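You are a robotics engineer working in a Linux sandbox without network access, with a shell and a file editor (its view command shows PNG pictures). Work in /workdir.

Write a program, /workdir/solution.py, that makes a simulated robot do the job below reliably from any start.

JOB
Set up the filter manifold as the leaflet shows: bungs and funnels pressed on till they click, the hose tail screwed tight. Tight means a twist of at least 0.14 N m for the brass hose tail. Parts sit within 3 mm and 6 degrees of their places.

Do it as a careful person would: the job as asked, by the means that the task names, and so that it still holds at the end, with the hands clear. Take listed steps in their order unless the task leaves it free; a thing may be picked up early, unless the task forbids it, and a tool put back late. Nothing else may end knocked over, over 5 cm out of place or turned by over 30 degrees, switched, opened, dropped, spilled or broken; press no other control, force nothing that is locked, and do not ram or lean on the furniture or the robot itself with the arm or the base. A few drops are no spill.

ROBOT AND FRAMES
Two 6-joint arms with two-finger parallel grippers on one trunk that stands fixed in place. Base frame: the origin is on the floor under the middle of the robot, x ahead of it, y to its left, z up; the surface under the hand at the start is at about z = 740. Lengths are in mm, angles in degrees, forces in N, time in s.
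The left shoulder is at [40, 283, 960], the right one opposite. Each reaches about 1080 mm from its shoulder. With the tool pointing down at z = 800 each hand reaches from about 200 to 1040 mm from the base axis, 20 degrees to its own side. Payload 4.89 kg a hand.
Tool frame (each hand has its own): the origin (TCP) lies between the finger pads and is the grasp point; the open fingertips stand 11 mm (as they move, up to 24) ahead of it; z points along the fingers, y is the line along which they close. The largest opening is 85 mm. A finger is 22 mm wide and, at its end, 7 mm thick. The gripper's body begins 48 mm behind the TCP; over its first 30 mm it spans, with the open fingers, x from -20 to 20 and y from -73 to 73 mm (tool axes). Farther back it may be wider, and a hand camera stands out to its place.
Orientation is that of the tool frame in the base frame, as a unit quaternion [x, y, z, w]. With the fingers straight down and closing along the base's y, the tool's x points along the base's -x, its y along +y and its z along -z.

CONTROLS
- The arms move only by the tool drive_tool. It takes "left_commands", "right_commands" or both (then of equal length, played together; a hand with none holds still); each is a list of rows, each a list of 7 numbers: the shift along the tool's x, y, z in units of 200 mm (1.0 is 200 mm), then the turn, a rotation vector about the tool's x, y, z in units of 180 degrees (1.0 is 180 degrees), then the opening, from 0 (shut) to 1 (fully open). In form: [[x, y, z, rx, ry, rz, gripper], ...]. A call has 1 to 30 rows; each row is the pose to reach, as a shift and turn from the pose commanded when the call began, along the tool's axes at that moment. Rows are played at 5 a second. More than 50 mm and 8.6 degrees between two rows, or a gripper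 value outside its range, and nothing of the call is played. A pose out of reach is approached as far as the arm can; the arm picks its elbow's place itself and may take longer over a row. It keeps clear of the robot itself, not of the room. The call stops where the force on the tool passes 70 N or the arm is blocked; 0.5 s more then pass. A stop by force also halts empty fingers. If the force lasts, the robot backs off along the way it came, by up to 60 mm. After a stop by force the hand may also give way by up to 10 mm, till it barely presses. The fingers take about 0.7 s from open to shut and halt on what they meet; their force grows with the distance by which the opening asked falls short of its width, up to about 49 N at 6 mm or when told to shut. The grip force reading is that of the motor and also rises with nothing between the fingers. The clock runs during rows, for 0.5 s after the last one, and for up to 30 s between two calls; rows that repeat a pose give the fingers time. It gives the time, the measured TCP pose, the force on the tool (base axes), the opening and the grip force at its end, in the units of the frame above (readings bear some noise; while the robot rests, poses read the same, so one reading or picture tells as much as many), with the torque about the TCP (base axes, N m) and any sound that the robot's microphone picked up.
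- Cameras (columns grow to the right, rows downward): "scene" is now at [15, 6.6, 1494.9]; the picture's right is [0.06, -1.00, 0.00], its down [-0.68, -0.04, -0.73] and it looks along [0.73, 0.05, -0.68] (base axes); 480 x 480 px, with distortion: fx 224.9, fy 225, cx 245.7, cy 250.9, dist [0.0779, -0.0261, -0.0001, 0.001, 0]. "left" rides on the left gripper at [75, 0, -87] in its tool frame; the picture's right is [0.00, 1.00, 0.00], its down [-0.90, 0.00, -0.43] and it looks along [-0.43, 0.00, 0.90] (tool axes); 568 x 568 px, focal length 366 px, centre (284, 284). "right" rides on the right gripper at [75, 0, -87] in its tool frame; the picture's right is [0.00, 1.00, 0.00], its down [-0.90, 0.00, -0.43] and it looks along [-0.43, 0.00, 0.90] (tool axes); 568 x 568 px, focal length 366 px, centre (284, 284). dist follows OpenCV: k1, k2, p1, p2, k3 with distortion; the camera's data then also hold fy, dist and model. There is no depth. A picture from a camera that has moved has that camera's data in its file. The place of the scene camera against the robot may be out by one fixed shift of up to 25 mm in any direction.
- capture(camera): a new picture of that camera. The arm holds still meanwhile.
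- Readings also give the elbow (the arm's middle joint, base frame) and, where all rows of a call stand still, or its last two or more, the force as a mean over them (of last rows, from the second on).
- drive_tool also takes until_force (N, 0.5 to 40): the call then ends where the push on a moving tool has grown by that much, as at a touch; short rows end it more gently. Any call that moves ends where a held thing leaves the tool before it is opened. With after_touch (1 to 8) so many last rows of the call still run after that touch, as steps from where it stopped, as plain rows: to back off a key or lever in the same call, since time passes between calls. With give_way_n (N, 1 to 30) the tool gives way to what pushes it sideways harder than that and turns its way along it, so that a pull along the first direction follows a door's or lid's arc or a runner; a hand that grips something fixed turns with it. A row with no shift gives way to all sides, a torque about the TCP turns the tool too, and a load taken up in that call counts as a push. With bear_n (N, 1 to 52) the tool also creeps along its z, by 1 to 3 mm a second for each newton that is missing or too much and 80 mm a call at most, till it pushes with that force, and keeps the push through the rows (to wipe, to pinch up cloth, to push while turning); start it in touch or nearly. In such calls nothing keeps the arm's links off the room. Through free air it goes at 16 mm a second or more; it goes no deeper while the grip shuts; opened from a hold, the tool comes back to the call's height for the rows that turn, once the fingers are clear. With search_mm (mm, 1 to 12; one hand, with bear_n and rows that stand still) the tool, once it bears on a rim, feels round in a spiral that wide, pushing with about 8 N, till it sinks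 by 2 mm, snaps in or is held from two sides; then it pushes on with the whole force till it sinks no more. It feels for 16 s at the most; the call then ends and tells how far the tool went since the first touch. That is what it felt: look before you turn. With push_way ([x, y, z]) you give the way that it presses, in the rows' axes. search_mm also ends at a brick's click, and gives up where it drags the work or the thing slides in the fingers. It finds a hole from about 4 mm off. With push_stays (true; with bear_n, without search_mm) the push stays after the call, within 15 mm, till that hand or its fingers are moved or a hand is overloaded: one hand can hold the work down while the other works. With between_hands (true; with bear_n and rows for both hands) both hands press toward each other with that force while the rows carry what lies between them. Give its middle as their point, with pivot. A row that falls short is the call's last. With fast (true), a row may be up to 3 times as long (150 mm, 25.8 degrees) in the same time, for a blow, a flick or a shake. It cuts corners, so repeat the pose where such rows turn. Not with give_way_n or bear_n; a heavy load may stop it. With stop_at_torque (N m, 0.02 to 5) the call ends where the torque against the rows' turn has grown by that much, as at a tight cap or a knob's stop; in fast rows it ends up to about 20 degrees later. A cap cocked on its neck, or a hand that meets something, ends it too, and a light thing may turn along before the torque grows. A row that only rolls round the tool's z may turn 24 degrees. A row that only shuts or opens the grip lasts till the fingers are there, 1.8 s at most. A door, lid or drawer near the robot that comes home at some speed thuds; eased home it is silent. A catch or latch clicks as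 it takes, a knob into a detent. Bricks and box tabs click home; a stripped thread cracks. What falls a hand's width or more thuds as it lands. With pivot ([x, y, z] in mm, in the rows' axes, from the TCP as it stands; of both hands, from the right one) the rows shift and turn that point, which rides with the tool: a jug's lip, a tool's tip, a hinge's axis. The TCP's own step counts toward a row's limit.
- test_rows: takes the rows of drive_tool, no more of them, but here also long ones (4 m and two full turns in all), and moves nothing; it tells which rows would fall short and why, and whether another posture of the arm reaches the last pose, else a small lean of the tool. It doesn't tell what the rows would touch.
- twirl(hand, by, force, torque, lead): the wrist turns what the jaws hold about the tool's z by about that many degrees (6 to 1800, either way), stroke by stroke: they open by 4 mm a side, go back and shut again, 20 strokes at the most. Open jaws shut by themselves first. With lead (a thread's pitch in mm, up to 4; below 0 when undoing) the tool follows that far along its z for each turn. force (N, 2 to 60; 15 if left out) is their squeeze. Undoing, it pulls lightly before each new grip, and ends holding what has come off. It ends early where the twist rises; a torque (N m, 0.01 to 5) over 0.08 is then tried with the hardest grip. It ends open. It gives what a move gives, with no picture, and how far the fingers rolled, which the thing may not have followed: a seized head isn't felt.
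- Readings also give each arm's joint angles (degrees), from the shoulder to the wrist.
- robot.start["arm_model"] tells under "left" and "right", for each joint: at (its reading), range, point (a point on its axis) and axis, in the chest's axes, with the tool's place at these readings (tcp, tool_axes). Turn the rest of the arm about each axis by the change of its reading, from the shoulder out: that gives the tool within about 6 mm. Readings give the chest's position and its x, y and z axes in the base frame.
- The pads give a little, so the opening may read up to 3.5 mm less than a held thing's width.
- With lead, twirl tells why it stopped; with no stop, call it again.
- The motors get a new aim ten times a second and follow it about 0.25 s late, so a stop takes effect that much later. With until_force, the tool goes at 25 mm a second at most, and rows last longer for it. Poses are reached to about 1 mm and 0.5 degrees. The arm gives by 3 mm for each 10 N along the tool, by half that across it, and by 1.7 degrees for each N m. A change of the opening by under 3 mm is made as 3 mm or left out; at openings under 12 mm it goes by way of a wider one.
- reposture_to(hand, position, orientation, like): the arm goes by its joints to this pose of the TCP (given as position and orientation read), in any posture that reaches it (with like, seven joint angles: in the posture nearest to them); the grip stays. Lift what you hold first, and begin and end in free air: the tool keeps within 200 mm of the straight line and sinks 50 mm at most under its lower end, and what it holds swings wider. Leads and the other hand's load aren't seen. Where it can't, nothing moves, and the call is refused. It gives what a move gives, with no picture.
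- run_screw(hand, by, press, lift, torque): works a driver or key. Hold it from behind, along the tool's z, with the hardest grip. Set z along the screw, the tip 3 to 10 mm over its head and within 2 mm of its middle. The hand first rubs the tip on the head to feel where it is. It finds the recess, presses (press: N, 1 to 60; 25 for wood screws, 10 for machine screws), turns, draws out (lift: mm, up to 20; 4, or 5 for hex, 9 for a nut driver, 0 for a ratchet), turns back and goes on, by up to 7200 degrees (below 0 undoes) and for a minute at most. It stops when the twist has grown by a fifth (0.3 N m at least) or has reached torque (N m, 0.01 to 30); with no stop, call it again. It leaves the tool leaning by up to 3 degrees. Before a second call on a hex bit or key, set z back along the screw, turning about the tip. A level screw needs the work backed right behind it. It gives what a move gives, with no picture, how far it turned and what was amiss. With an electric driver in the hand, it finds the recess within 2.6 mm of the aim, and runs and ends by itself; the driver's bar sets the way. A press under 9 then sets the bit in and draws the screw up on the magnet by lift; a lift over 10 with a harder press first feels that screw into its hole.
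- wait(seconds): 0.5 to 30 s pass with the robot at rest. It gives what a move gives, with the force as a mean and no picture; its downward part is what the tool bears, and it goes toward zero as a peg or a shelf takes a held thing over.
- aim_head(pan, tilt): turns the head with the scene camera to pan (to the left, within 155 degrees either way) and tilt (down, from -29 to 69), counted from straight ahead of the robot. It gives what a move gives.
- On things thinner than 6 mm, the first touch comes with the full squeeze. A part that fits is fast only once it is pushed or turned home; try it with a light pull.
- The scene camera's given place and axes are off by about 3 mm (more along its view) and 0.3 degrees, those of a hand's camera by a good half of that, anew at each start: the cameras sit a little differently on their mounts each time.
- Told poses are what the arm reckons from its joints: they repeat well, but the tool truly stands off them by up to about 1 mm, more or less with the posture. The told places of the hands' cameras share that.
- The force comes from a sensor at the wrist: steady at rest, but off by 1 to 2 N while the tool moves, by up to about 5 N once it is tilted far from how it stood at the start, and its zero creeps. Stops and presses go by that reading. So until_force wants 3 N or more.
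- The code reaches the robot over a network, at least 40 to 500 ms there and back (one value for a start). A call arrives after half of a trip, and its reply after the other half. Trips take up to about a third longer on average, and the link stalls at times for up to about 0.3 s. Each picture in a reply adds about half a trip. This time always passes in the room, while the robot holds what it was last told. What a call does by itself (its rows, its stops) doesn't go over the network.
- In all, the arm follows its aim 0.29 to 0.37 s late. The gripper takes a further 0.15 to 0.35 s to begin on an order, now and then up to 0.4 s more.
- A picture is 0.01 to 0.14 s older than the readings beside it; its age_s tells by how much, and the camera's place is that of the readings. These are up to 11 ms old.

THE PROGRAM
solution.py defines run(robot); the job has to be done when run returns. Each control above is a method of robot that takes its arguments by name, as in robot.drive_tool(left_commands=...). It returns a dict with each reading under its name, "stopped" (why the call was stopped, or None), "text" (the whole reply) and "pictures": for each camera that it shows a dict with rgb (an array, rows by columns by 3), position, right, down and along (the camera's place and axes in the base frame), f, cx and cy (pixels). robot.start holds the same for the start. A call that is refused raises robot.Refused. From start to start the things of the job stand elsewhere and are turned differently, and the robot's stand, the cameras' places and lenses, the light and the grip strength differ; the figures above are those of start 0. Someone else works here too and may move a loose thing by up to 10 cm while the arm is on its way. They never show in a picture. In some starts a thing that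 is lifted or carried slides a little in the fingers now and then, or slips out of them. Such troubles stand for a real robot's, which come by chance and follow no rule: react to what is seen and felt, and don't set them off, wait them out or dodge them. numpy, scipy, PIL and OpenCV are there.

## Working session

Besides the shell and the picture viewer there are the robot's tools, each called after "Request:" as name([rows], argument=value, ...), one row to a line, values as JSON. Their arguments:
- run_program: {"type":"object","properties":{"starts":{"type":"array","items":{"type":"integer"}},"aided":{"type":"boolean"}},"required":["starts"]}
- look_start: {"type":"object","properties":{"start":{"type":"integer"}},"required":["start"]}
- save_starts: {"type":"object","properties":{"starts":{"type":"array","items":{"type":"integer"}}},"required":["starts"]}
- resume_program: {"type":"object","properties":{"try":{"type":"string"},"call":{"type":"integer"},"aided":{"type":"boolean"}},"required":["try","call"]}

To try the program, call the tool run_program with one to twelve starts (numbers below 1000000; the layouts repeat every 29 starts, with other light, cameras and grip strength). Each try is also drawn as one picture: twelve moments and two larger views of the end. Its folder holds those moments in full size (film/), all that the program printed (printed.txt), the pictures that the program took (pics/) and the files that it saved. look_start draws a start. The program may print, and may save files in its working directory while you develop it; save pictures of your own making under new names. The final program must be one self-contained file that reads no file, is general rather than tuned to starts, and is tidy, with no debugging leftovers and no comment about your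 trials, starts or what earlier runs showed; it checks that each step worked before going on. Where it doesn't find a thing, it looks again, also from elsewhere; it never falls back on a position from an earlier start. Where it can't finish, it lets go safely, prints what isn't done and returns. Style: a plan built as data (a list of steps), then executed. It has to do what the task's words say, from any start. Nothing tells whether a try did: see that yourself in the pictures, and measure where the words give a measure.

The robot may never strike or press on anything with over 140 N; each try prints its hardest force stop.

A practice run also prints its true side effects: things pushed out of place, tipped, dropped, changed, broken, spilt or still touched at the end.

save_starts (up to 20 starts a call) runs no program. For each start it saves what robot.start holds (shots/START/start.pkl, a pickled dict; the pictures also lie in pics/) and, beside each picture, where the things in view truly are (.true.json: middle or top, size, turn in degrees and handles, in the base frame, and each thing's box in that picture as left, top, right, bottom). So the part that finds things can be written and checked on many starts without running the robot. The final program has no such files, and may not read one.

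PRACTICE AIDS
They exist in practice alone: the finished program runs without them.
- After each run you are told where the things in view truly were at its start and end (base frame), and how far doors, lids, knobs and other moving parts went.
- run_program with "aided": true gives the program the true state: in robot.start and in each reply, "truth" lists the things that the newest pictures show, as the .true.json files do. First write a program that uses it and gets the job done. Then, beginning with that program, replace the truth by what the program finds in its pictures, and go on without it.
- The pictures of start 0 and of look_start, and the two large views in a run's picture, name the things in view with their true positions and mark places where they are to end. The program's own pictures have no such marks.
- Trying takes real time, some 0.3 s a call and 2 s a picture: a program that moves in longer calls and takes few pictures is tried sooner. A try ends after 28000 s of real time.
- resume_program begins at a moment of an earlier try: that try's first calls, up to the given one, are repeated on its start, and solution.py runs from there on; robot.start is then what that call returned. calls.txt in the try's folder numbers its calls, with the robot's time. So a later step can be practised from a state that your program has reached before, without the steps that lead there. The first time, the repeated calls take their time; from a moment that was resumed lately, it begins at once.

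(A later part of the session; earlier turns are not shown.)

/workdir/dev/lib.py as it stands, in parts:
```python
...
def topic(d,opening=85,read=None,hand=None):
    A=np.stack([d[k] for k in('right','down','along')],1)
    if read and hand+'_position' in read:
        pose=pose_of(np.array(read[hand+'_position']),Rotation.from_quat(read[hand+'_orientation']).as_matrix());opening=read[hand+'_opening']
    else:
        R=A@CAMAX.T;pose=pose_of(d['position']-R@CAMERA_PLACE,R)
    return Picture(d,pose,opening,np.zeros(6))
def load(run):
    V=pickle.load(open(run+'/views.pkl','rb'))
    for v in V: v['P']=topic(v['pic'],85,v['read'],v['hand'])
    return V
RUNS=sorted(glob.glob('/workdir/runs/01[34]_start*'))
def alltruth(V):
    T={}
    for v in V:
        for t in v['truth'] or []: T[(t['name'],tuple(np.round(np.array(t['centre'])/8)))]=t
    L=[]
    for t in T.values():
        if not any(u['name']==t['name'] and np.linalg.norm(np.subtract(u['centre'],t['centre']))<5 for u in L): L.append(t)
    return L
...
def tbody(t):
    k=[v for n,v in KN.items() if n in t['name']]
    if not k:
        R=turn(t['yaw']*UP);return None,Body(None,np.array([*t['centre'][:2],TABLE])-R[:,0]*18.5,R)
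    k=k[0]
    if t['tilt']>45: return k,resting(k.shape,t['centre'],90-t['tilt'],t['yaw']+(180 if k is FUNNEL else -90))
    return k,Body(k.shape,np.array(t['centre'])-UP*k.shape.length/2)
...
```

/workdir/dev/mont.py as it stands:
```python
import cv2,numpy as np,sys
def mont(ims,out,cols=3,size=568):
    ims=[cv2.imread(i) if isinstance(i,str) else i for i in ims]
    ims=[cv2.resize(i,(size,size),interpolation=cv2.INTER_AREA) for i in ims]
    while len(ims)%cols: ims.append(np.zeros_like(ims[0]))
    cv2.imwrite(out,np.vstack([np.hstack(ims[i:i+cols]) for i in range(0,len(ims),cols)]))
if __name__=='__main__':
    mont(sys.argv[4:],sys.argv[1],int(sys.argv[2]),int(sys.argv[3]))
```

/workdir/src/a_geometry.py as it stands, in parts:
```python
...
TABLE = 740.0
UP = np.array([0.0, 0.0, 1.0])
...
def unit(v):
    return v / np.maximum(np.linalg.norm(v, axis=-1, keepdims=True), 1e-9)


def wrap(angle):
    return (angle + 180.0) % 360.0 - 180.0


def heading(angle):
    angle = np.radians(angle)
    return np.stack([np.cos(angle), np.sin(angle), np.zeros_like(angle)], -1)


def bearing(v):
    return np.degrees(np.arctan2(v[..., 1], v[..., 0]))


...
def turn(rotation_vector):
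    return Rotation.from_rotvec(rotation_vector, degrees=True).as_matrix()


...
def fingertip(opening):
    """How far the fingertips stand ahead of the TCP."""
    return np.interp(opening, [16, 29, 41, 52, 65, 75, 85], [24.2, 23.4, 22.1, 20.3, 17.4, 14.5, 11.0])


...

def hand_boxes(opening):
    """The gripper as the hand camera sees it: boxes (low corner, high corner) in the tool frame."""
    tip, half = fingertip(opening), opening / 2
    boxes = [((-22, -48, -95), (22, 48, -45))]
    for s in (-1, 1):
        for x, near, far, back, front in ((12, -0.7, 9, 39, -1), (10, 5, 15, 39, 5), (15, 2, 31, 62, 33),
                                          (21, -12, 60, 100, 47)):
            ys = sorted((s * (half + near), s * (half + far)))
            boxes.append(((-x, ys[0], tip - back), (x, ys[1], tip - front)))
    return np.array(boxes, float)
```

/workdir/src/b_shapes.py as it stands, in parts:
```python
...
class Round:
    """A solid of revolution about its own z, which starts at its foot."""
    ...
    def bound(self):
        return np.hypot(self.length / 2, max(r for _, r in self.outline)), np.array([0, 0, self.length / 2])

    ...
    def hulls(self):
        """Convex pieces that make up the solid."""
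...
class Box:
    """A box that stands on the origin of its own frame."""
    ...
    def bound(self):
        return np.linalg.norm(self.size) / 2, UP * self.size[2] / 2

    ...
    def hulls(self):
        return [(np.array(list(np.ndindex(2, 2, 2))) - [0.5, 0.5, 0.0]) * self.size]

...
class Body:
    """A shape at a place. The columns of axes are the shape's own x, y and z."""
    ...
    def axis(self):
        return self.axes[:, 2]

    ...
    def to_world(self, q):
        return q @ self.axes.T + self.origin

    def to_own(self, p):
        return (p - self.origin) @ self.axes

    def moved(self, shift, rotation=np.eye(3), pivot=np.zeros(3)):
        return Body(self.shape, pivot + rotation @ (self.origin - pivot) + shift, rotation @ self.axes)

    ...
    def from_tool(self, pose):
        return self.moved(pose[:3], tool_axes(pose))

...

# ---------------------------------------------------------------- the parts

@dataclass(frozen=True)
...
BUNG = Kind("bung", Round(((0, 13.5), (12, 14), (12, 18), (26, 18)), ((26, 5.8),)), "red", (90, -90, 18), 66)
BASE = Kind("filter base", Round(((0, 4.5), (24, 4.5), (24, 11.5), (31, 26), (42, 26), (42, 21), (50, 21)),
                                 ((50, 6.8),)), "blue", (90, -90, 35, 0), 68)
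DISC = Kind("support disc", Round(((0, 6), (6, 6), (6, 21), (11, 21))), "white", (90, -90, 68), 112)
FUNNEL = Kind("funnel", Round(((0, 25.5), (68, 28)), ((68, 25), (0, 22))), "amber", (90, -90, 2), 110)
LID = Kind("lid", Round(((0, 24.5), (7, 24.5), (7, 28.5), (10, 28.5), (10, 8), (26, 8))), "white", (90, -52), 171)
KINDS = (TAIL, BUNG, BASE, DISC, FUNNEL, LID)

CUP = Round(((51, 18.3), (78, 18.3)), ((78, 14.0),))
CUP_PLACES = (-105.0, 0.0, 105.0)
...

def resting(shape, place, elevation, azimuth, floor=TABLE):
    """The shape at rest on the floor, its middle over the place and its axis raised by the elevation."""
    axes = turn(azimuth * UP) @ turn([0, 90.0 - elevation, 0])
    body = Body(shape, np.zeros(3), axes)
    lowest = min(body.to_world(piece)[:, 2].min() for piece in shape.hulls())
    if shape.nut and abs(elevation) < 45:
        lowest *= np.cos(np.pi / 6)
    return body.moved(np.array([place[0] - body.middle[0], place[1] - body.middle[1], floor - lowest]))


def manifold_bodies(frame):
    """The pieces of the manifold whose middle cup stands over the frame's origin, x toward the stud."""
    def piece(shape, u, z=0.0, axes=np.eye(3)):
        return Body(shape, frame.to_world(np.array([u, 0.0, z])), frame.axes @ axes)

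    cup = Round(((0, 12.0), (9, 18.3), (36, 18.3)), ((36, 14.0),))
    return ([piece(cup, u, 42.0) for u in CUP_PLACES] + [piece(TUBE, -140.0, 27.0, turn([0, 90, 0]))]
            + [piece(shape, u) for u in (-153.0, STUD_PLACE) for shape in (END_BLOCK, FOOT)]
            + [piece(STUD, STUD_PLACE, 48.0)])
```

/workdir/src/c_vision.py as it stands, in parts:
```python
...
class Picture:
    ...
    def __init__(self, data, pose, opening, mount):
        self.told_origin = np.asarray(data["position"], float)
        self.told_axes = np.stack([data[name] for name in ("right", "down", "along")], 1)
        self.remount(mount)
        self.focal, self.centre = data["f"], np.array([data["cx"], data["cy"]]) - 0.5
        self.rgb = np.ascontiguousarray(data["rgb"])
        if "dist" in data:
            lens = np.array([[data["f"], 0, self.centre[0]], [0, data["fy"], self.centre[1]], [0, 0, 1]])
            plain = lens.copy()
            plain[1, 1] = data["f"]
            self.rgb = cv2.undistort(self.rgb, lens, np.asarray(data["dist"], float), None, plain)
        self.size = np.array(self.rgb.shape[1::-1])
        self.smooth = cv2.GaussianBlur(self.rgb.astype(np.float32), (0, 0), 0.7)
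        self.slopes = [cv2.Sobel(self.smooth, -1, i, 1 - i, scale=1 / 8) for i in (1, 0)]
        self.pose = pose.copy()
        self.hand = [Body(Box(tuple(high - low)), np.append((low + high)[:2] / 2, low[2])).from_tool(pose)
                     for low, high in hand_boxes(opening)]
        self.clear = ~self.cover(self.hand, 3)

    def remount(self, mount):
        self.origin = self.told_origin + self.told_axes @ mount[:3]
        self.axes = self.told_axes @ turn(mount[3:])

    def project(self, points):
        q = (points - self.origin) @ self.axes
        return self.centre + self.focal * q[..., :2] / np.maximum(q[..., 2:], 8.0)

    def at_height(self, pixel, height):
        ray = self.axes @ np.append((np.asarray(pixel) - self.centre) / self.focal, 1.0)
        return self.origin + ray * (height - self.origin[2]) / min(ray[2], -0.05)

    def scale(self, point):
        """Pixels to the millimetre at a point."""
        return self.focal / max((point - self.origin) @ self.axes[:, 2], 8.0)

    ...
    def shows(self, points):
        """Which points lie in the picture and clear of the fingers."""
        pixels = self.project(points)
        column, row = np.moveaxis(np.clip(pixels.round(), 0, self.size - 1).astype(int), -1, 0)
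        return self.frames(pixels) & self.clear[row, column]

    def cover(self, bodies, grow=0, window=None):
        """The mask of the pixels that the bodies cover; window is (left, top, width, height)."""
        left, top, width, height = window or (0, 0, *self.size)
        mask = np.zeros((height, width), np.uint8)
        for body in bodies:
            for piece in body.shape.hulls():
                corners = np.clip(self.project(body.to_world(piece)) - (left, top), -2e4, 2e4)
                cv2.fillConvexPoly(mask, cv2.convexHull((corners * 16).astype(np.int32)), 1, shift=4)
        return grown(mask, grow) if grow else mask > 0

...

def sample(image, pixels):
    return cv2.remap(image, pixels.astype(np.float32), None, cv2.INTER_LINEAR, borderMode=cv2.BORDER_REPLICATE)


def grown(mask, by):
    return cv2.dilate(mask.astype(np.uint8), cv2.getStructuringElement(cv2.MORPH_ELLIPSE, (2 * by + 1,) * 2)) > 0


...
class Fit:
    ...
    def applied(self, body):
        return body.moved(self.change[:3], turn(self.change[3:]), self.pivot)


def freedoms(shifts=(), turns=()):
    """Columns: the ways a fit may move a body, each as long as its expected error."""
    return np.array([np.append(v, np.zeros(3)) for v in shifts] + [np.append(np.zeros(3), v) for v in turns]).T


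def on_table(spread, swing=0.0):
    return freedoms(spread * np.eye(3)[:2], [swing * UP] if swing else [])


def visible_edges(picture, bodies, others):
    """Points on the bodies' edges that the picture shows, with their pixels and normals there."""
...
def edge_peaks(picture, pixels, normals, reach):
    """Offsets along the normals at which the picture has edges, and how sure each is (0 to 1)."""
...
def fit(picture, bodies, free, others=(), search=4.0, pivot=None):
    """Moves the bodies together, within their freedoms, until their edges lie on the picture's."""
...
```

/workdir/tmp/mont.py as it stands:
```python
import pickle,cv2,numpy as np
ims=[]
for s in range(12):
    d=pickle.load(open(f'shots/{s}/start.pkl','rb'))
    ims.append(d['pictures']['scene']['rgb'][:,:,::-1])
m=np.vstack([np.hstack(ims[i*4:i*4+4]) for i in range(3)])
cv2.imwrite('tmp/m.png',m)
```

View /workdir/tmp/m.png

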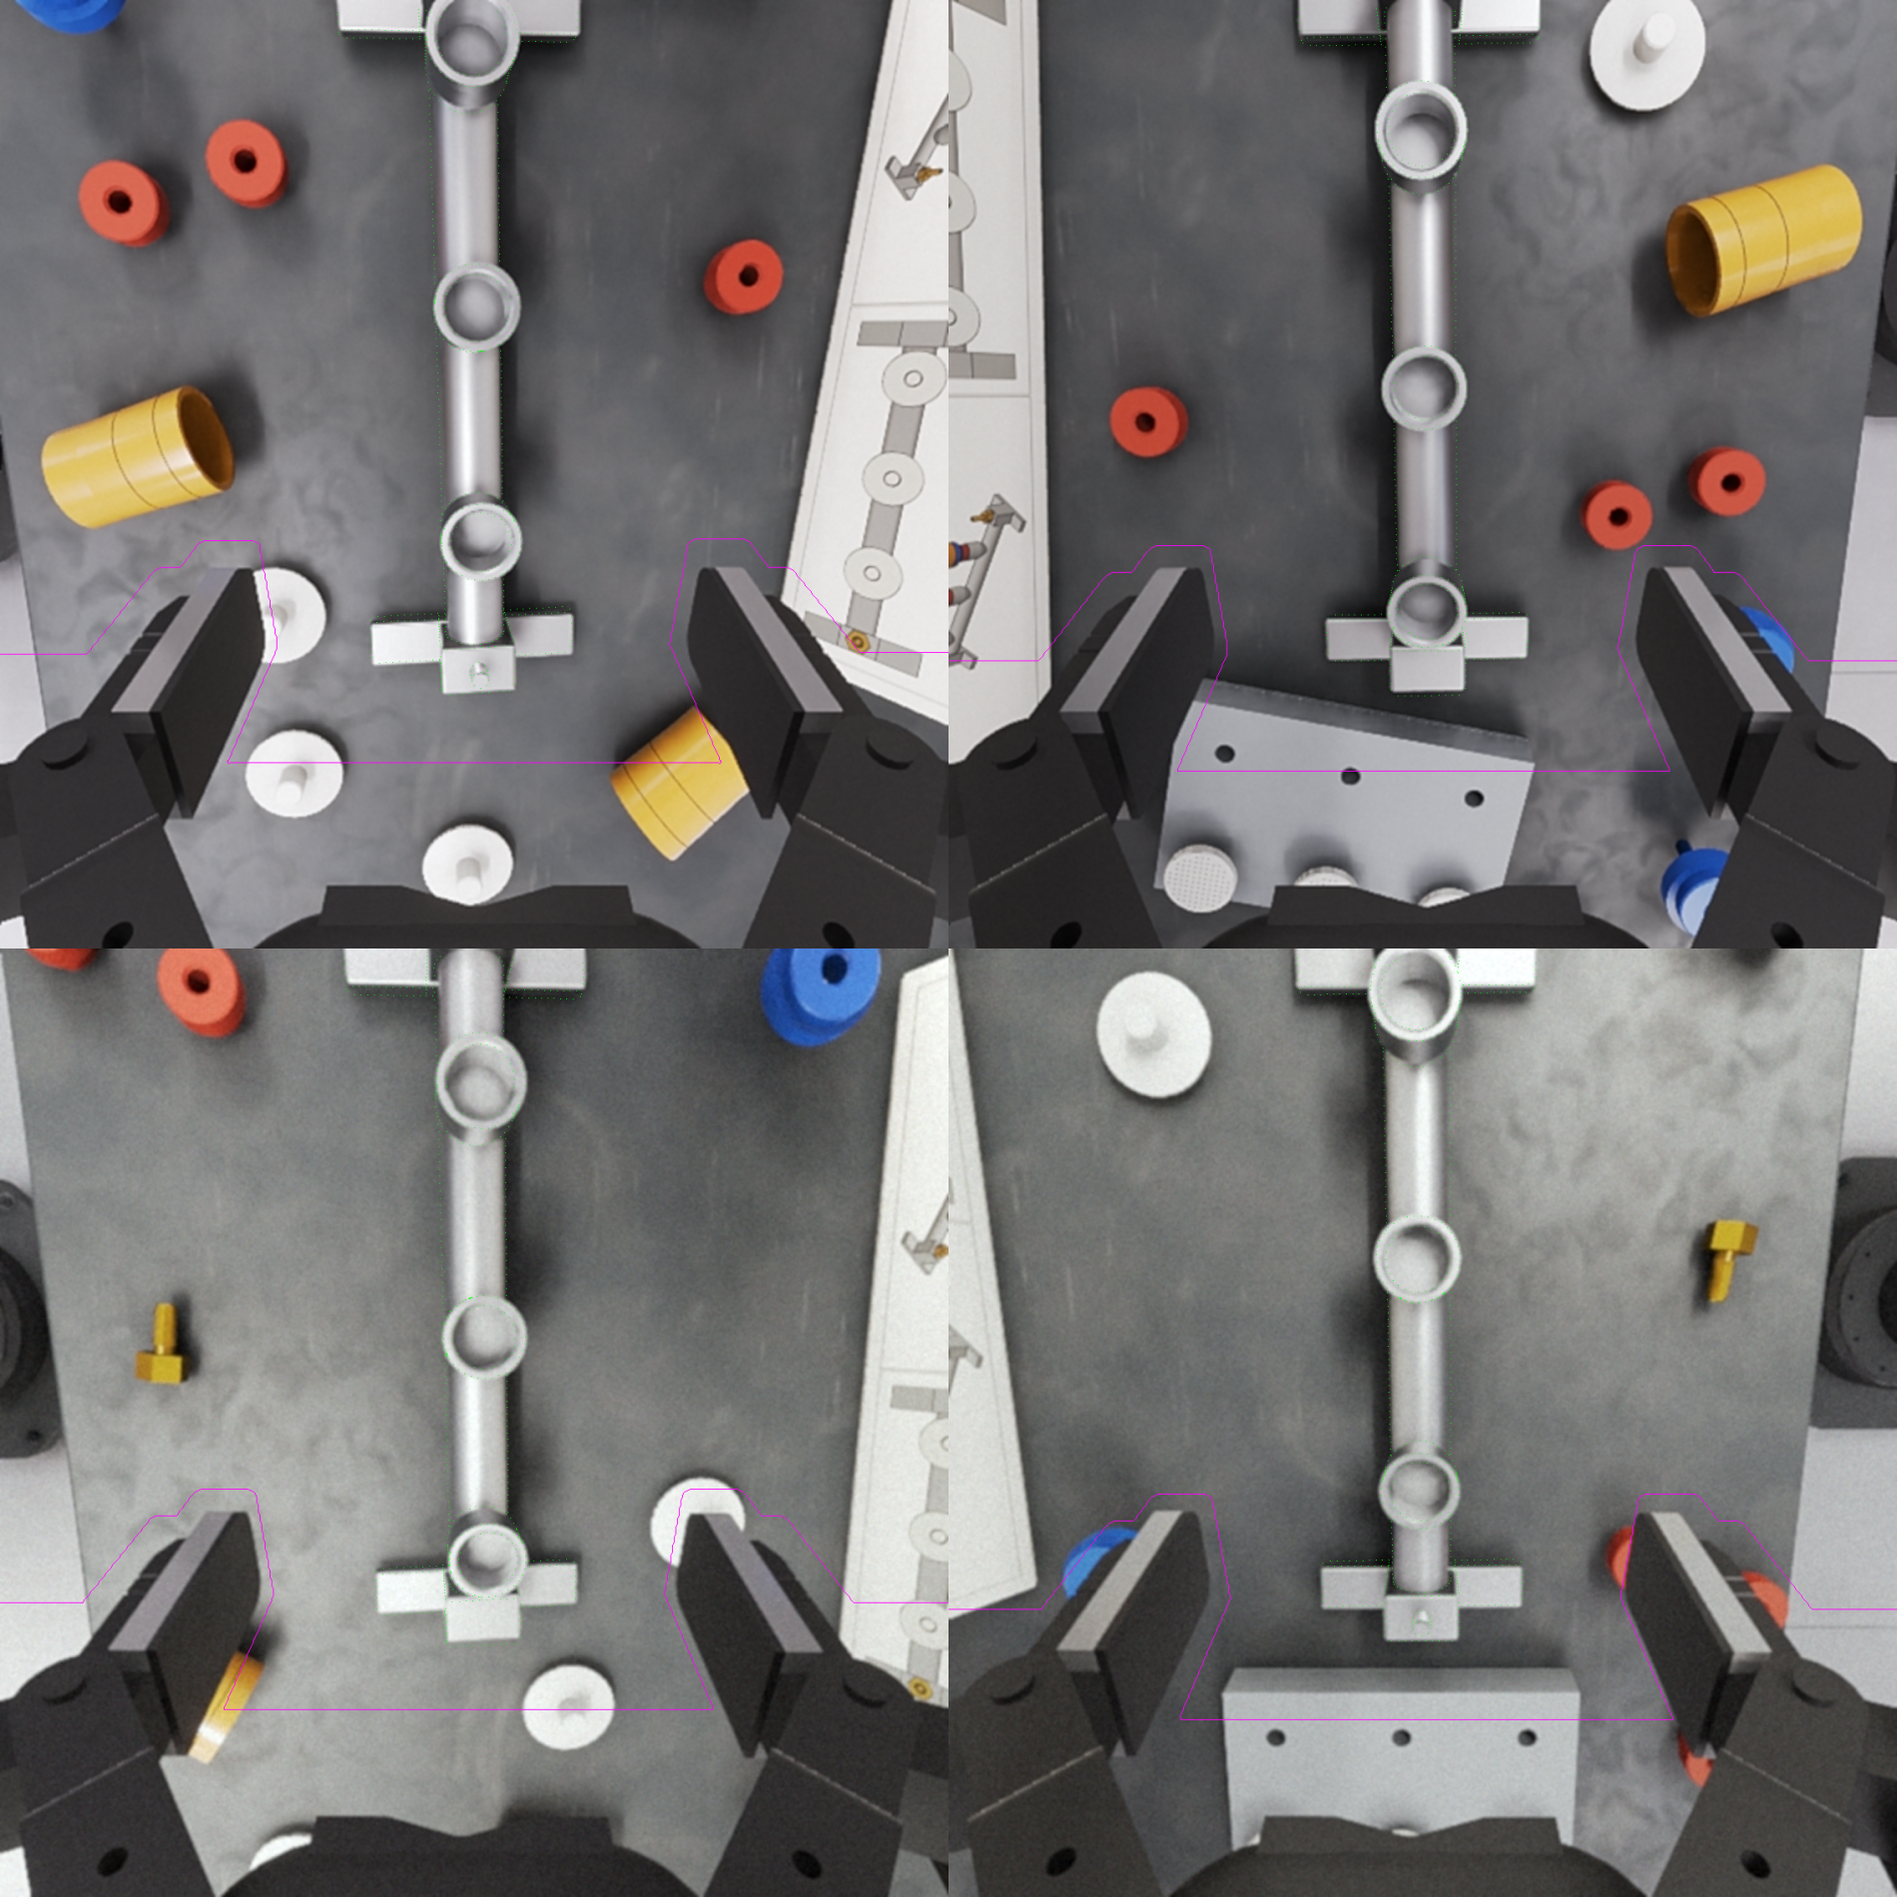

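```bash
cd /workdir; python - <<'E'
s=open('src/a_geometry.py').read()
a=s.index('def hand_boxes')
s=s[:a]+'''def hand_bars(opening):
    """The gripper as its camera sees it: bars (from (y, z), to (y, z), thickness, width) in the tool frame."""
    tip, half = fingertip(opening), opening / 2
    knee = (np.interp(opening, [0, 85], [56, 68]), np.interp(opening, [0, 85], [-62, -88]))
    finger = [((half + 3.8, tip - 38), (half + 3.8, tip + 0.3), 8.4, 22.6),
              ((half + 10, tip - 40), (half + 10, tip - 6), 9, 15),
              ((half + 1, tip - 48), (half + 31, tip - 45), 17, 27),
              ((13, -81), (half + 9, tip - 43), 15, 39), (knee, (half + 25, tip - 46), 15, 24)]
    return [((-30, -70), (30, -70), 44, 26)] + [((s * a[0], a[1]), (s * b[0], b[1]), thickness, width)
                                                for s in (-1, 1) for a, b, thickness, width in finger]
'''
open('src/a_geometry.py','w').write(s)
s=open('src/c_vision.py').read()
s=s.replace('''[Body(Box(tuple(high - low)), np.append((low + high)[:2] / 2, low[2])).from_tool(pose)
                     for low, high in hand_boxes(opening)]''','[body.from_tool(pose) for body in hand_bodies(opening)]')
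open('src/c_vision.py','w').write(s)
s=open('src/b_shapes.py').read()
s=s.replace('''# ---------------------------------------------------------------- the parts
''','''def hand_bodies(opening):
    bodies = []
    for start, end, thickness, width in hand_bars(opening):
        start, end = np.append(0.0, start), np.append(0.0, end)
        x, z = np.array([1.0, 0.0, 0.0]), unit(end - start)
        box = Box((width, thickness, np.linalg.norm(end - start)))
        bodies.append(Body(box, start, np.stack([x, np.cross(z, x), z], 1)))
    return bodies


# ---------------------------------------------------------------- the parts
''')
open('src/b_shapes.py','w').write(s)
E
cat > dev/t2.py <<'E'
from lib import *
ims=[]
for f,h in (('008_start4/r1_above','left'),('008_start4/b1_above','left'),('008_start4/d1_above','left'),('009_start4/f_above','right'),('009_start4/l_above','right'),('009_start4/f_done','right')):
    d=pickle.load(open('/workdir/runs/%s.pkl'%f,'rb'));P=topic(d['pic'],read=d['read'],hand=h)
    im=P.rgb[:,:,::-1].copy();im[cv2.Canny(P.cover(P.hand).astype(np.uint8)*255,50,100)>0]=(255,0,255);ims.append(im)
mont(ims,'/workdir/tmp/m.png',3,568)
E
cat > dev/t3.py <<'E'
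from lib import *
par=dict(ro=18.3,ri=14.,rz=78.,sp=105.,cz=51.,tr=16.5,tz=27.,u0=-152.,u1=185.,bw=26.,bv=40.,bh=48.,fw=25.,fv=120.,fh=8.,f0=0.,sr=4.5,sh=10.,su=185.)
def bodies(fr,p):
    def piece(shape,u,z=0.,axes=np.eye(3)): return Body(shape,fr.to_world(np.array([u,0,z])),fr.axes@axes)
    cup=Round(((0,12.),(9,p['ro']),(9+p['rz']-p['cz'],p['ro'])),((9+p['rz']-p['cz'],p['ri']),))
    return [piece(cup,u*p['sp'],p['cz']-9) for u in(-1,0,1)]+[piece(Round(((0,p['tr']),(330,p['tr']))),-148,p['tz'],turn([0,90,0]))]+[piece(Box((p['bw'],p['bv'],p['bh']-4)),u,4) for u in(p['u0'],p['u1'])]+[piece(Box((p['fw'],p['fv'],p['fh']-p['f0'])),u,p['f0']) for u in(p['u0'],p['u1'])]+[piece(Round(((0,p['sr']),(p['sh'],p['sr']))),p['su'],p['bh'])]
D=[]
for run in RUNS[6:]:
    V=load(run);T=alltruth(V);fr=[tbody(t)[1] for t in T if 'manif' in t['name']][0]
    for i in (4,5,13,12): D.append([V[i]['P'],fr,fr])
def sup(P,B):
    pts,px,n=visible_edges(P,B,());pl,su=edge_peaks(P,px,n,3);return (su*np.exp(-.5*(pl/.6)**2)).max(1).mean()
for it in range(4):
    ch=[]
    for d in D:
        f=fit(d[0],bodies(d[1],par),freedoms(3*np.eye(3),[.3*np.eye(3)[0],.3*np.eye(3)[1],2*UP]),search=6,pivot=d[1].origin+60*UP);d[2]=f.applied(d[1]);ch.append([*(f.change[:3]@d[1].axes),*f.change[3:],f.support])
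    print(np.mean(ch,0),np.std(ch,0),flush=True)
    for k in par:
        if k in('rz','sp'): continue
        st=[1.,.5,.3,.2][it];vals=par[k]+st*np.array([-2,-1,0,1,2])
        sc=[np.mean([sup(d[0],bodies(d[2],{**par,k:v})) for d in D[it%2::2]]) for v in vals];par[k]=round(float(vals[np.argmax(sc)]),2)
    print(par,flush=True)
E
cd dev; python t2.py; time python t3.py
```

```text
[ 1.22  0.14 -0.28 -0.09 -0.    0.1   0.41] [1.39 1.55 1.9  0.23 0.27 0.32 0.02]
{'ro': 18.3, 'ri': 14.0, 'rz': 78.0, 'sp': 105.0, 'cz': 53.0, 'tr': 15.5, 'tz': 28.0, 'u0': -152.0, 'u1': 185.0, 'bw': 24.0, 'bv': 39.0, 'bh': 47.0, 'fw': 25.0, 'fv': 119.0, 'fh': 9.0, 'f0': 2.0, 'sr': 5.5, 'sh': 11.0, 'su': 185.0}
[ 1.21  0.15 -0.35 -0.1  -0.06  0.12  0.54] [1.39 1.59 1.91 0.28 0.14 0.31 0.03]
{'ro': 18.3, 'ri': 14.5, 'rz': 78.0, 'sp': 105.0, 'cz': 54.0, 'tr': 15.0, 'tz': 27.5, 'u0': -152.0, 'u1': 185.0, 'bw': 24.0, 'bv': 39.0, 'bh': 47.0, 'fw': 26.0, 'fv': 119.5, 'fh': 9.0, 'f0': 3.0, 'sr': 5.0, 'sh': 10.0, 'su': 185.0}
[ 1.27  0.15 -0.56 -0.08 -0.17  0.12  0.6 ] [1.43 1.61 1.87 0.3  0.17 0.3  0.05]
{'ro': 18.6, 'ri': 14.5, 'rz': 78.0, 'sp': 105.0, 'cz': 54.6, 'tr': 15.0, 'tz': 27.5, 'u0': -152.0, 'u1': 185.3, 'bw': 24.3, 'bv': 39.0, 'bh': 46.4, 'fw': 26.0, 'fv': 120.1, 'fh': 9.0, 'f0': 2.4, 'sr': 5.3, 'sh': 10.6, 'su': 185.6}
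[ 1.15  0.22 -0.64 -0.05 -0.17  0.13  0.63] [1.39 1.62 1.95 0.26 0.15 0.31 0.03]
{'ro': 18.6, 'ri': 14.3, 'rz': 78.0, 'sp': 105.0, 'cz': 55.0, 'tr': 15.0, 'tz': 27.3, 'u0': -152.0, 'u1': 185.5, 'bw': 24.7, 'bv': 39.0, 'bh': 46.2, 'fw': 25.8, 'fv': 119.7, 'fh': 9.0, 'f0': 2.8, 'sr': 4.9, 'sh': 10.2, 'su': 185.6}
real	1m35.187s
user	1m34.409s
sys	0m0.704s
```

View /workdir/tmp/m.png

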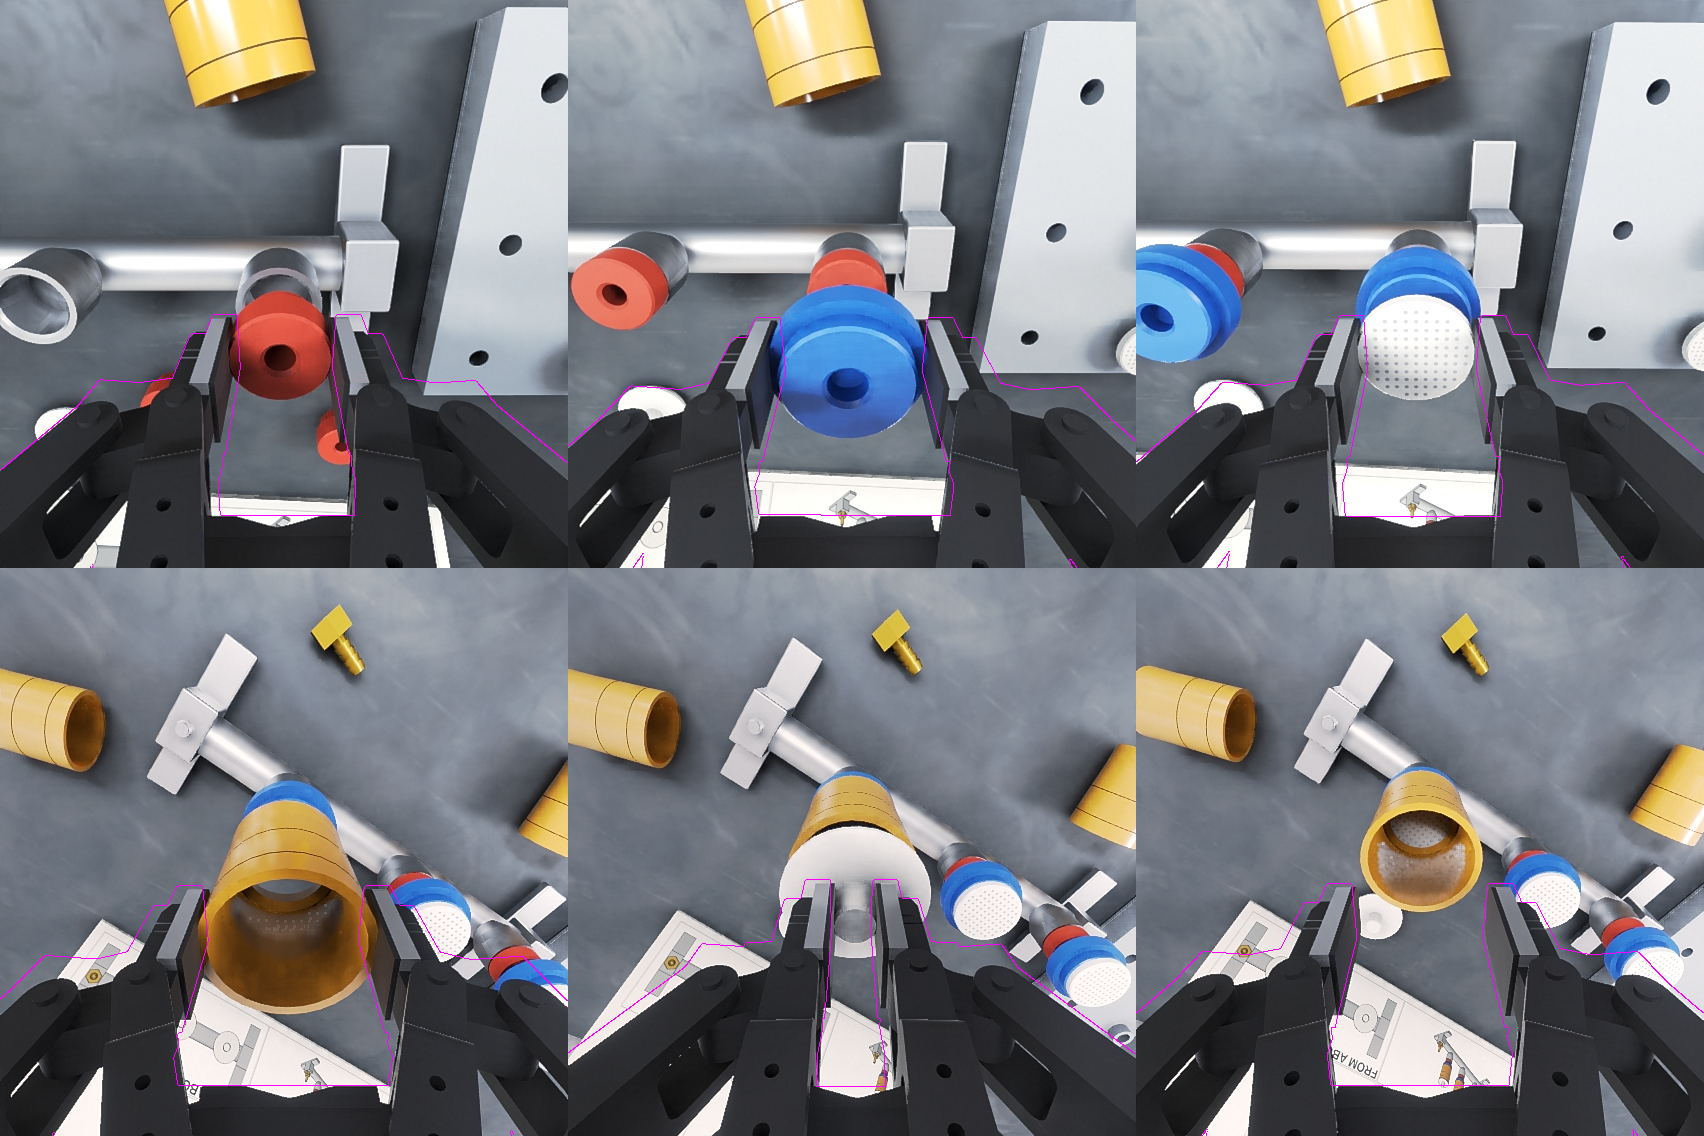

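```bash
cd /workdir; python - <<'E'
s=open('src/b_shapes.py').read()
a=s.index('CUP = Round');b=s.index('def resting')
s=s[:a]+'''CUP = Round(((0, 12.0), (13, 18.5), (36, 18.5)), ((36, 14.4),))
CUP_PLACES, CUP_RIM = (-105.0, 0.0, 105.0), 78.0
STUD, STUD_PLACE = Round(((0, 5.0), (10, 5.0))), 185.4
TUBE, END_BLOCK, FOOT = Round(((0, 15.0), (330, 15.0))), Box((24.4, 39, 42.4)), Box((26, 120, 6))
RACK, RACK_SEAT = Box((220, 110, 25)), 31.0


'''+s[b:]
a=s.index('    cup = Round')
s=s[:a]+'''    return ([piece(CUP, u, CUP_RIM - CUP.length) for u in CUP_PLACES] + [piece(TUBE, -148.0, 27.3, turn([0, 90, 0]))]
            + [piece(shape, u, z) for u in (-152.0, STUD_PLACE) for shape, z in ((END_BLOCK, 4.0), (FOOT, 3.0))]
            + [piece(STUD, STUD_PLACE, 46.4)])
'''
open('src/b_shapes.py','w').write(s)
s=open('src/c_vision.py').read()
a=s.index('    def cover');b=s.index('def sample')
s=s[:a]+'''    def cover(self, bodies, grow=0, corner=(0, 0), zoom=1.0, size=None):
        """The mask of the pixels that the bodies cover, in the picture or in a zoomed window of it."""
        mask = np.zeros(self.size[::-1] if size is None else (size, size), np.uint8)
        for body in bodies:
            for piece in body.shape.hulls():
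                points = np.clip((self.project(body.to_world(piece)) - corner) * zoom, -2e4, 2e4)
                cv2.fillConvexPoly(mask, cv2.convexHull((points * 16).astype(np.int32)), 1, shift=4)
        return grown(mask, grow) if grow else mask > 0

    def coloured(self, colour):
        hue, saturation, value = cv2.split(cv2.cvtColor(self.smooth / 255, cv2.COLOR_RGB2HSV))
        if colour == "white":
            return self.bright_spots() & (saturation < 0.25) & self.clear
        middle, spread, least = {"red": (2, 16, 0.45), "amber": (42, 22, 0.36), "blue": (217, 20, 0.48)}[colour]
        return (np.abs(wrap(hue - middle)) < spread) & (saturation > least) & (value > 0.12) & self.clear

    def bright_spots(self):
        """Pixels of patches up to a lid's size that are clearly lighter than what lies round them."""
        light = self.smooth.min(2)
        near = self.scale(self.at_height(self.centre * [1, 0.3], TABLE + 25))
        square = np.ones((int(75 * near) | 1,) * 2, np.uint8)
        ground = cv2.morphologyEx(light, cv2.MORPH_OPEN, square)
        lightest = cv2.dilate(light, np.ones((int(30 * near) | 1,) * 2, np.uint8))
        return (light - ground > 0.55 * (lightest - ground)) & (lightest - ground > 22)


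'''+s[b:]
open('src/c_vision.py','w').write(s)
E
cat > src/d_finding.py <<'E'


# ---------------------------------------------------------------- finding things

@dataclass
class Sighting:
    kind: Kind
    body: Body
    score: float


def rest_freedoms(body, spread):
    """How a part at rest can be out of its believed place: along the table, and turned if that shows."""
    return on_table(spread, 8.0 if abs(body.axis[2]) < 0.99 or body.shape.nut else 0.0)


def rest_guesses(kind, place, floor):
    """The ways in which a part of this kind may rest at a place, the upright one first."""
    for elevation in kind.rests if floor == TABLE else kind.rests[:1]:
        if abs(elevation) < 90:
            azimuths = np.arange(0.0, 360.0, 15.0)
        else:
            azimuths = np.arange(0.0, 60.0, 15.0) if kind.shape.nut else [0.0]
        for azimuth in azimuths:
            yield resting(kind.shape, place, elevation, azimuth, floor)


def match_outline(picture, patch, seen, kind, floor):
    """The rest of this kind whose silhouette best covers a patch of colour, and the overlap (0 to 1)."""
    rows, columns = np.nonzero(patch)
    middle = np.array([columns.mean(), rows.mean()])
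    place = picture.at_height(middle, floor + kind.shape.length / 2)
    radius = kind.shape.bound[0] * picture.scale(place)
    if not 0.25 * radius ** 2 < len(rows) < 12 * radius ** 2 or not in_work_area(place):
        return None, 0.0
    zoom, size = min(1.0, 20 / radius), 64
    half = int(max(np.ptp(columns), np.ptp(rows)) * zoom / 2) + size // 2
    warp = np.c_[np.eye(2) * zoom, half - middle * zoom]
    patch, seen = (cv2.warpAffine(m.astype(np.float32), warp, (2 * half, 2 * half)) for m in (patch, seen))
    best = None, 0.0
    for body in rest_guesses(kind, place, floor):
        corner = picture.project(body.middle) - size / 2 / zoom
        inside = picture.cover([body], 0, corner, zoom, size)
        rim = grown(inside, 4) & ~inside
        covered, showing, spilt = (cv2.matchTemplate(a, b.astype(np.float32), cv2.TM_CCORR)
                                   for a, b in ((patch, inside), (seen, inside), (patch, rim)))
        overlap = covered / (np.maximum(showing, 0.6 * inside.sum()) + 1.5 * spilt + 1)
        row, column = np.unravel_index(np.argmax(overlap), overlap.shape)
        if overlap[row, column] > best[1]:
            pixel = middle + (np.array([column, row]) + size / 2 - half) / zoom
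            best = body.moved(picture.at_height(pixel, body.middle[2]) - body.middle), float(overlap[row, column])
        if best[1] > 0.86 and body.axis[2] > 0.99 and kind in (BUNG, BASE, LID, DISC):
            break
    return best


def refine(picture, kind, body, others, spread):
    """Fits a resting part to the picture; a funnel is tried either way round."""
    guesses = [body]
    if kind is FUNNEL:
        elevation = np.degrees(np.arcsin(np.clip(body.axis[2], -1, 1)))
        flipped = (elevation, bearing(-body.axis)) if abs(elevation) < 45 else (-elevation, 0.0)
        guesses.append(resting(kind.shape, body.middle, *flipped))
    fits = [(fit(picture, [guess], rest_freedoms(guess, spread), others, spread), guess) for guess in guesses]
    found, guess = max(fits, key=lambda pair: pair[0].support)
    return found.applied(guess), found


def spot(picture, kinds, known=()):
    """Sightings of loose parts of these kinds; known bodies are in the way and are not reported."""
    sightings = []
    seen = picture.clear & ~picture.cover(known, 2)
    for colour in sorted({kind.colour for kind in kinds}):
        mask = (picture.coloured(colour) & seen).astype(np.uint8)
        outlines = cv2.findContours(cv2.morphologyEx(mask, cv2.MORPH_CLOSE, np.ones((3, 3), np.uint8)),
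                                    cv2.RETR_EXTERNAL, cv2.CHAIN_APPROX_SIMPLE)[0]
        options = [(kind, floor) for kind in KINDS if kind.colour == colour
                   for floor in ((TABLE, TABLE + RACK_SEAT) if kind is DISC else (TABLE,))]
        for outline in outlines:
            patch = cv2.drawContours(np.zeros_like(mask), [outline], 0, 1, -1) > 0
            left = seen.copy()
            while (patch & left).sum() > 120:
                candidates = []
                for kind, floor in options:
                    body, overlap = match_outline(picture, patch & left, left, kind, floor)
                    if overlap > 0.55:
                        body, found = refine(picture, kind, body, known, 4.0)
                        candidates.append(Sighting(kind, body, (overlap + found.support) / 2))
                best = max(candidates, key=lambda sighting: sighting.score, default=None)
                if best is None or best.score < 0.5:
                    break
                sightings.append(best)
                left &= ~picture.cover([best.body], 3)
    return [sighting for sighting in sightings if sighting.kind in kinds]


WORK_AREA = np.array([[400.0, -560.0], [1200.0, 780.0]])


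def in_work_area(place):
    return np.all((place[:2] > WORK_AREA[0]) & (place[:2] < WORK_AREA[1]))


def plan_grid(height, step):
    """Places on a level plane over the work area; rows run along x and columns along y."""
    x, y = (np.arange(low, high, step) for low, high in WORK_AREA.T)
    return np.stack(np.broadcast_arrays(x[:, None], y, height), -1)


def plan_view(picture, places):
    return sample(picture.smooth, picture.project(places)).mean(2), picture.shows(places)


def find_manifold(pictures):
    """The manifold's frame, from three cup rims in a row; None if it is not in the pictures."""
    step = 1.5
    places = plan_grid(TABLE + CUP_RIM, step)
    offset = np.moveaxis(np.mgrid[-14:15, -14:15] * step, 0, -1)
    ring = sum(np.exp(-0.5 * (np.linalg.norm(offset, axis=-1) - r) ** 2) for _, r in CUP.outline[-1:] + CUP.rings)
    kernel = ring / ring.sum() * np.exp(2j * np.radians(bearing(offset)))
    rims = np.zeros(places.shape[:2], np.float32)
    for picture in pictures:
        grey, shown = plan_view(picture, places)
        slope = cv2.Sobel(grey, -1, 0, 1) + 1j * cv2.Sobel(grey, -1, 1, 0)
        lines = shown * slope ** 2 / (np.abs(slope) ** 2 + 40.0 ** 2)
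        rims = np.maximum(rims, sum(cv2.filter2D(part(lines), -1, part(kernel)) for part in (np.real, np.imag)))
    rims = cv2.GaussianBlur(cv2.dilate(rims.astype(np.float32), np.ones((5, 5), np.uint8)), (0, 0), 1.0)
    rows = []
    for yaw in np.arange(0.0, 180.0, 1.5):
        dx, dy = np.rint(heading(yaw)[:2] * CUP_PLACES[2] / step).astype(int)
        three = np.stack([np.roll(rims, (k * dx, k * dy), (0, 1)) for k in (-1, 0, 1)])
        three = three.sum(0) + three.min(0)
        rows.append((three.max(), yaw, places[np.unravel_index(np.argmax(three), three.shape)]))
    best, tried = (0.35, None), []
    for _, yaw, place in sorted(rows, key=lambda row: -row[0]):
        if len(tried) < 3 and all(np.linalg.norm(place - other) > 15 for other in tried):
            tried.append(place)
            for end in (0.0, 180.0):
                frame = Body(None, place - CUP_RIM * UP, turn((yaw + end) * UP))
                cups = frame.to_world(np.array([[u, 0, CUP_RIM] for u in (-152, *CUP_PLACES, STUD_PLACE)]))
                picture = max(pictures, key=lambda p: p.shows(cups).sum() - np.linalg.norm(p.origin - place) / 1e3)
                found = fit(picture, manifold_bodies(frame), on_table(5.0, 2.0), search=7.0, pivot=frame.origin)
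                best = max(best, (found.support, found.applied(frame)), key=lambda pair: pair[0])
    return best[1]


def calibrate(pictures, frame):
    """The camera's shift and turn on its mount, and the manifold's frame, from views of the manifold."""
    mount = np.zeros(6)
    slack = np.diag(np.array([0.4, 0.4, 0.4, 0.06, 0.06, 0.06]) ** 2)
    expected = np.array([2.0, 2.0, 2.0, 0.2, 0.2, 0.2, 10.0, 10.0, 3.0])
    for _ in range(2):
        pivot = frame.origin + 50 * UP
        normal, right = np.diag(expected ** -2), -np.append(mount, np.zeros(3)) / expected ** 2
        for picture in pictures:
            picture.remount(mount)
            found = fit(picture, manifold_bodies(frame), freedoms(4 * np.eye(3), 2 * np.eye(3)), search=7, pivot=pivot)
            if found.support > 0.35:
                effect = np.zeros((6, 9))
                effect[:3, :3] = effect[3:, 3:6] = -picture.axes
                effect[:3, 3:6] = -np.radians(np.cross(picture.axes.T, pivot - picture.origin)).T
                effect[[0, 1, 5], [6, 7, 8]] = 1.0
                weight = np.linalg.solve(np.eye(6) + found.weight @ slack, found.weight)
                normal, right = normal + effect.T @ weight @ effect, right + effect.T @ weight @ found.change
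        step = np.linalg.solve(normal, right)
        mount, frame = mount + step[:6], frame.moved(np.append(step[6:8], 0.0), turn(step[8] * UP), pivot)
    return mount, frame
E
cat > dev/t4.py <<'E'
from lib import *
E=[]
for run in RUNS:
    V=load(run);T=alltruth(V);tr=[tbody(t)[1] for t in T if 'manif' in t['name']][0]
    t0=time.time();fr=find_manifold([v['P'] for v in V if v['tag']=='survey']);t1=time.time()
    if fr is None: print(run,'NONE');continue
    o=[run[-7:],tr.to_own(fr.origin)[:2],wrap(bearing(fr.axes[:,0])-bearing(tr.axes[:,0])).round(1),round(t1-t0,1)]
    cal={}
    for h in('left','right'):
        m,f2=calibrate([v['P'] for v in V if v['hand']==h and v['tag']=='calib'],fr);cal[h]=m
        o+=[m,tr.to_own(f2.origin)[:2],wrap(bearing(f2.axes[:,0])-bearing(tr.axes[:,0])).round(1)];E.append([*m,*tr.to_own(f2.origin)[:2]])
    pickle.dump((cal,f2.origin,f2.axes),open(run+'/cal.pkl','wb'))
    print(*o)
print(np.mean(E,0),np.std(E,0))
E
cd dev; time python t4.py
```

```text
start29 [0.3  1.76] -0.5 1.0 [-1.68  1.9  -1.66  0.37 -0.12  0.02] [1.8  0.04] -0.7 [ 0.47  0.97  0.14  0.33 -0.21 -0.01] [0.93 0.33] -0.6
start30 [ 3.42 -0.23] -0.2 0.9 [-0.36 -1.08  1.32  0.03  0.25  0.04] [1.06 0.45] -0.1 [-0.09  0.07 -1.51  0.06  0.18  0.07] [ 2.12 -0.44] -0.3
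start31 [ 0.59 -2.64] 0.6 0.9 [-0.52 -0.4  -3.33  0.05  0.17  0.06] [ 1.76 -1.22] 0.5 [-2.74  3.09  3.72  0.1   0.23  0.15] [2.8  0.19] 0.4
start32 [ 0.73 -1.48] 0.2 0.9 [-1.01  1.67 -1.42  0.12  0.16  0.12] [ 0.61 -1.42] 0.1 [-0.02  0.51 -0.35  0.44 -0.24  0.05] [ 1.15 -0.63] 0.0
start33 [0.72 2.53] 0.2 0.9 [-0.57 -0.82 -1.32  0.1   0.    0.  ] [1.72 0.16] 0.2 [0.29 2.57 1.55 0.03 0.13 0.1 ] [ 0.21 -1.05] 0.1
start34 [ 1.7  -0.09] 0.1 0.9 [-3.13 -0.47  2.39  0.13  0.13  0.06] [0.95 1.09] -0.0 [-0.22 -0.08 -0.52  0.02  0.21  0.09] [ 0.6  -0.26] 0.1
start36 [ 1.94 -0.64] 0.5 0.9 [-0.82  0.1   0.09  0.04  0.01  0.15] [ 1.95 -0.67] 0.4 [-0.02  2.12 -0.34  0.05 -0.05  0.19] [0.68 0.27] 0.4
start39 [ 0.46 -0.3 ] 0.2 0.9 [-2.45  0.03  0.54  0.2  -0.1   0.08] [0.71 1.19] 0.2 [ 0.71  1.35 -0.61  0.16 -0.08  0.13] [0.45 0.09] 0.1
start41 [ 2.49 -0.51] 0.6 0.9 [ 2.08  0.4  -1.91  0.09 -0.21 -0.17] [ 0.93 -2.09] 0.4 [ 0.07  0.47 -0.14  0.03 -0.24 -0.12] [ 1.67 -0.77] 0.7
start42 [0.58 0.74] -0.1 0.9 [-0.69 -0.55  0.29  0.    0.22  0.13] [-0.37  0.52] -0.1 [ 1.46  1.45 -2.78  0.11  0.15  0.18] [ 1.89 -0.06] -0.3
start44 [ 2.61 -2.11] -0.6 0.9 [ 2.12 -0.19 -3.45 -0.03 -0.14 -0.07] [ 1.55 -0.95] -0.5 [ 0.27 -0.85  2.5   0.01 -0.3  -0.19] [ 0.88 -0.42] -0.5
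start47 [6.1  2.26] 0.4 0.9 [ 2.04 -0.9   1.92 -0.13  0.3   0.09] [1.17 0.09] 0.4 [-1.19  1.67 -3.4   0.19  0.06  0.19] [ 1.15 -0.05] 0.1
start49 [1.86 1.13] -0.1 0.9 [-1.11 -1.13  2.67 -0.1   0.16  0.02] [1.82 0.43] -0.1 [-0.43  2.12 -0.07  0.26  0.15  0.2 ] [1.21 0.36] -0.2
start50 [-0.44  1.37] 0.3 0.9 [-2.02 -0.26  1.09  0.02 -0.07 -0.01] [2.2  0.58] 0.4 [-1.83  2.18 -0.03 -0.09  0.07  0.14] [ 0.85 -0.22] 0.1
start51 [-2.72 -0.27] 0.0 0.8 [-3.26 -1.61 -3.07 -0.02  0.01 -0.  ] [ 1.09 -1.76] 0.1 [ 0.03  2.01 -0.23 -0.03  0.11  0.07] [ 0.44 -0.87] 0.0
start55 [1.91 0.35] 0.1 0.9 [-1.27 -1.98 -0.6   0.06  0.24  0.08] [1.15 0.94] 0.1 [ 0.01  0.44 -3.75  0.01 -0.03  0.09] [2.06 0.55] 0.0
[-0.5   0.46 -0.38  0.08  0.04  0.06  1.23 -0.18] [1.37 1.3  1.91 0.13 0.17 0.1  0.66 0.79]
real	0m22.768s
user	0m22.681s
sys	0m0.444s
```

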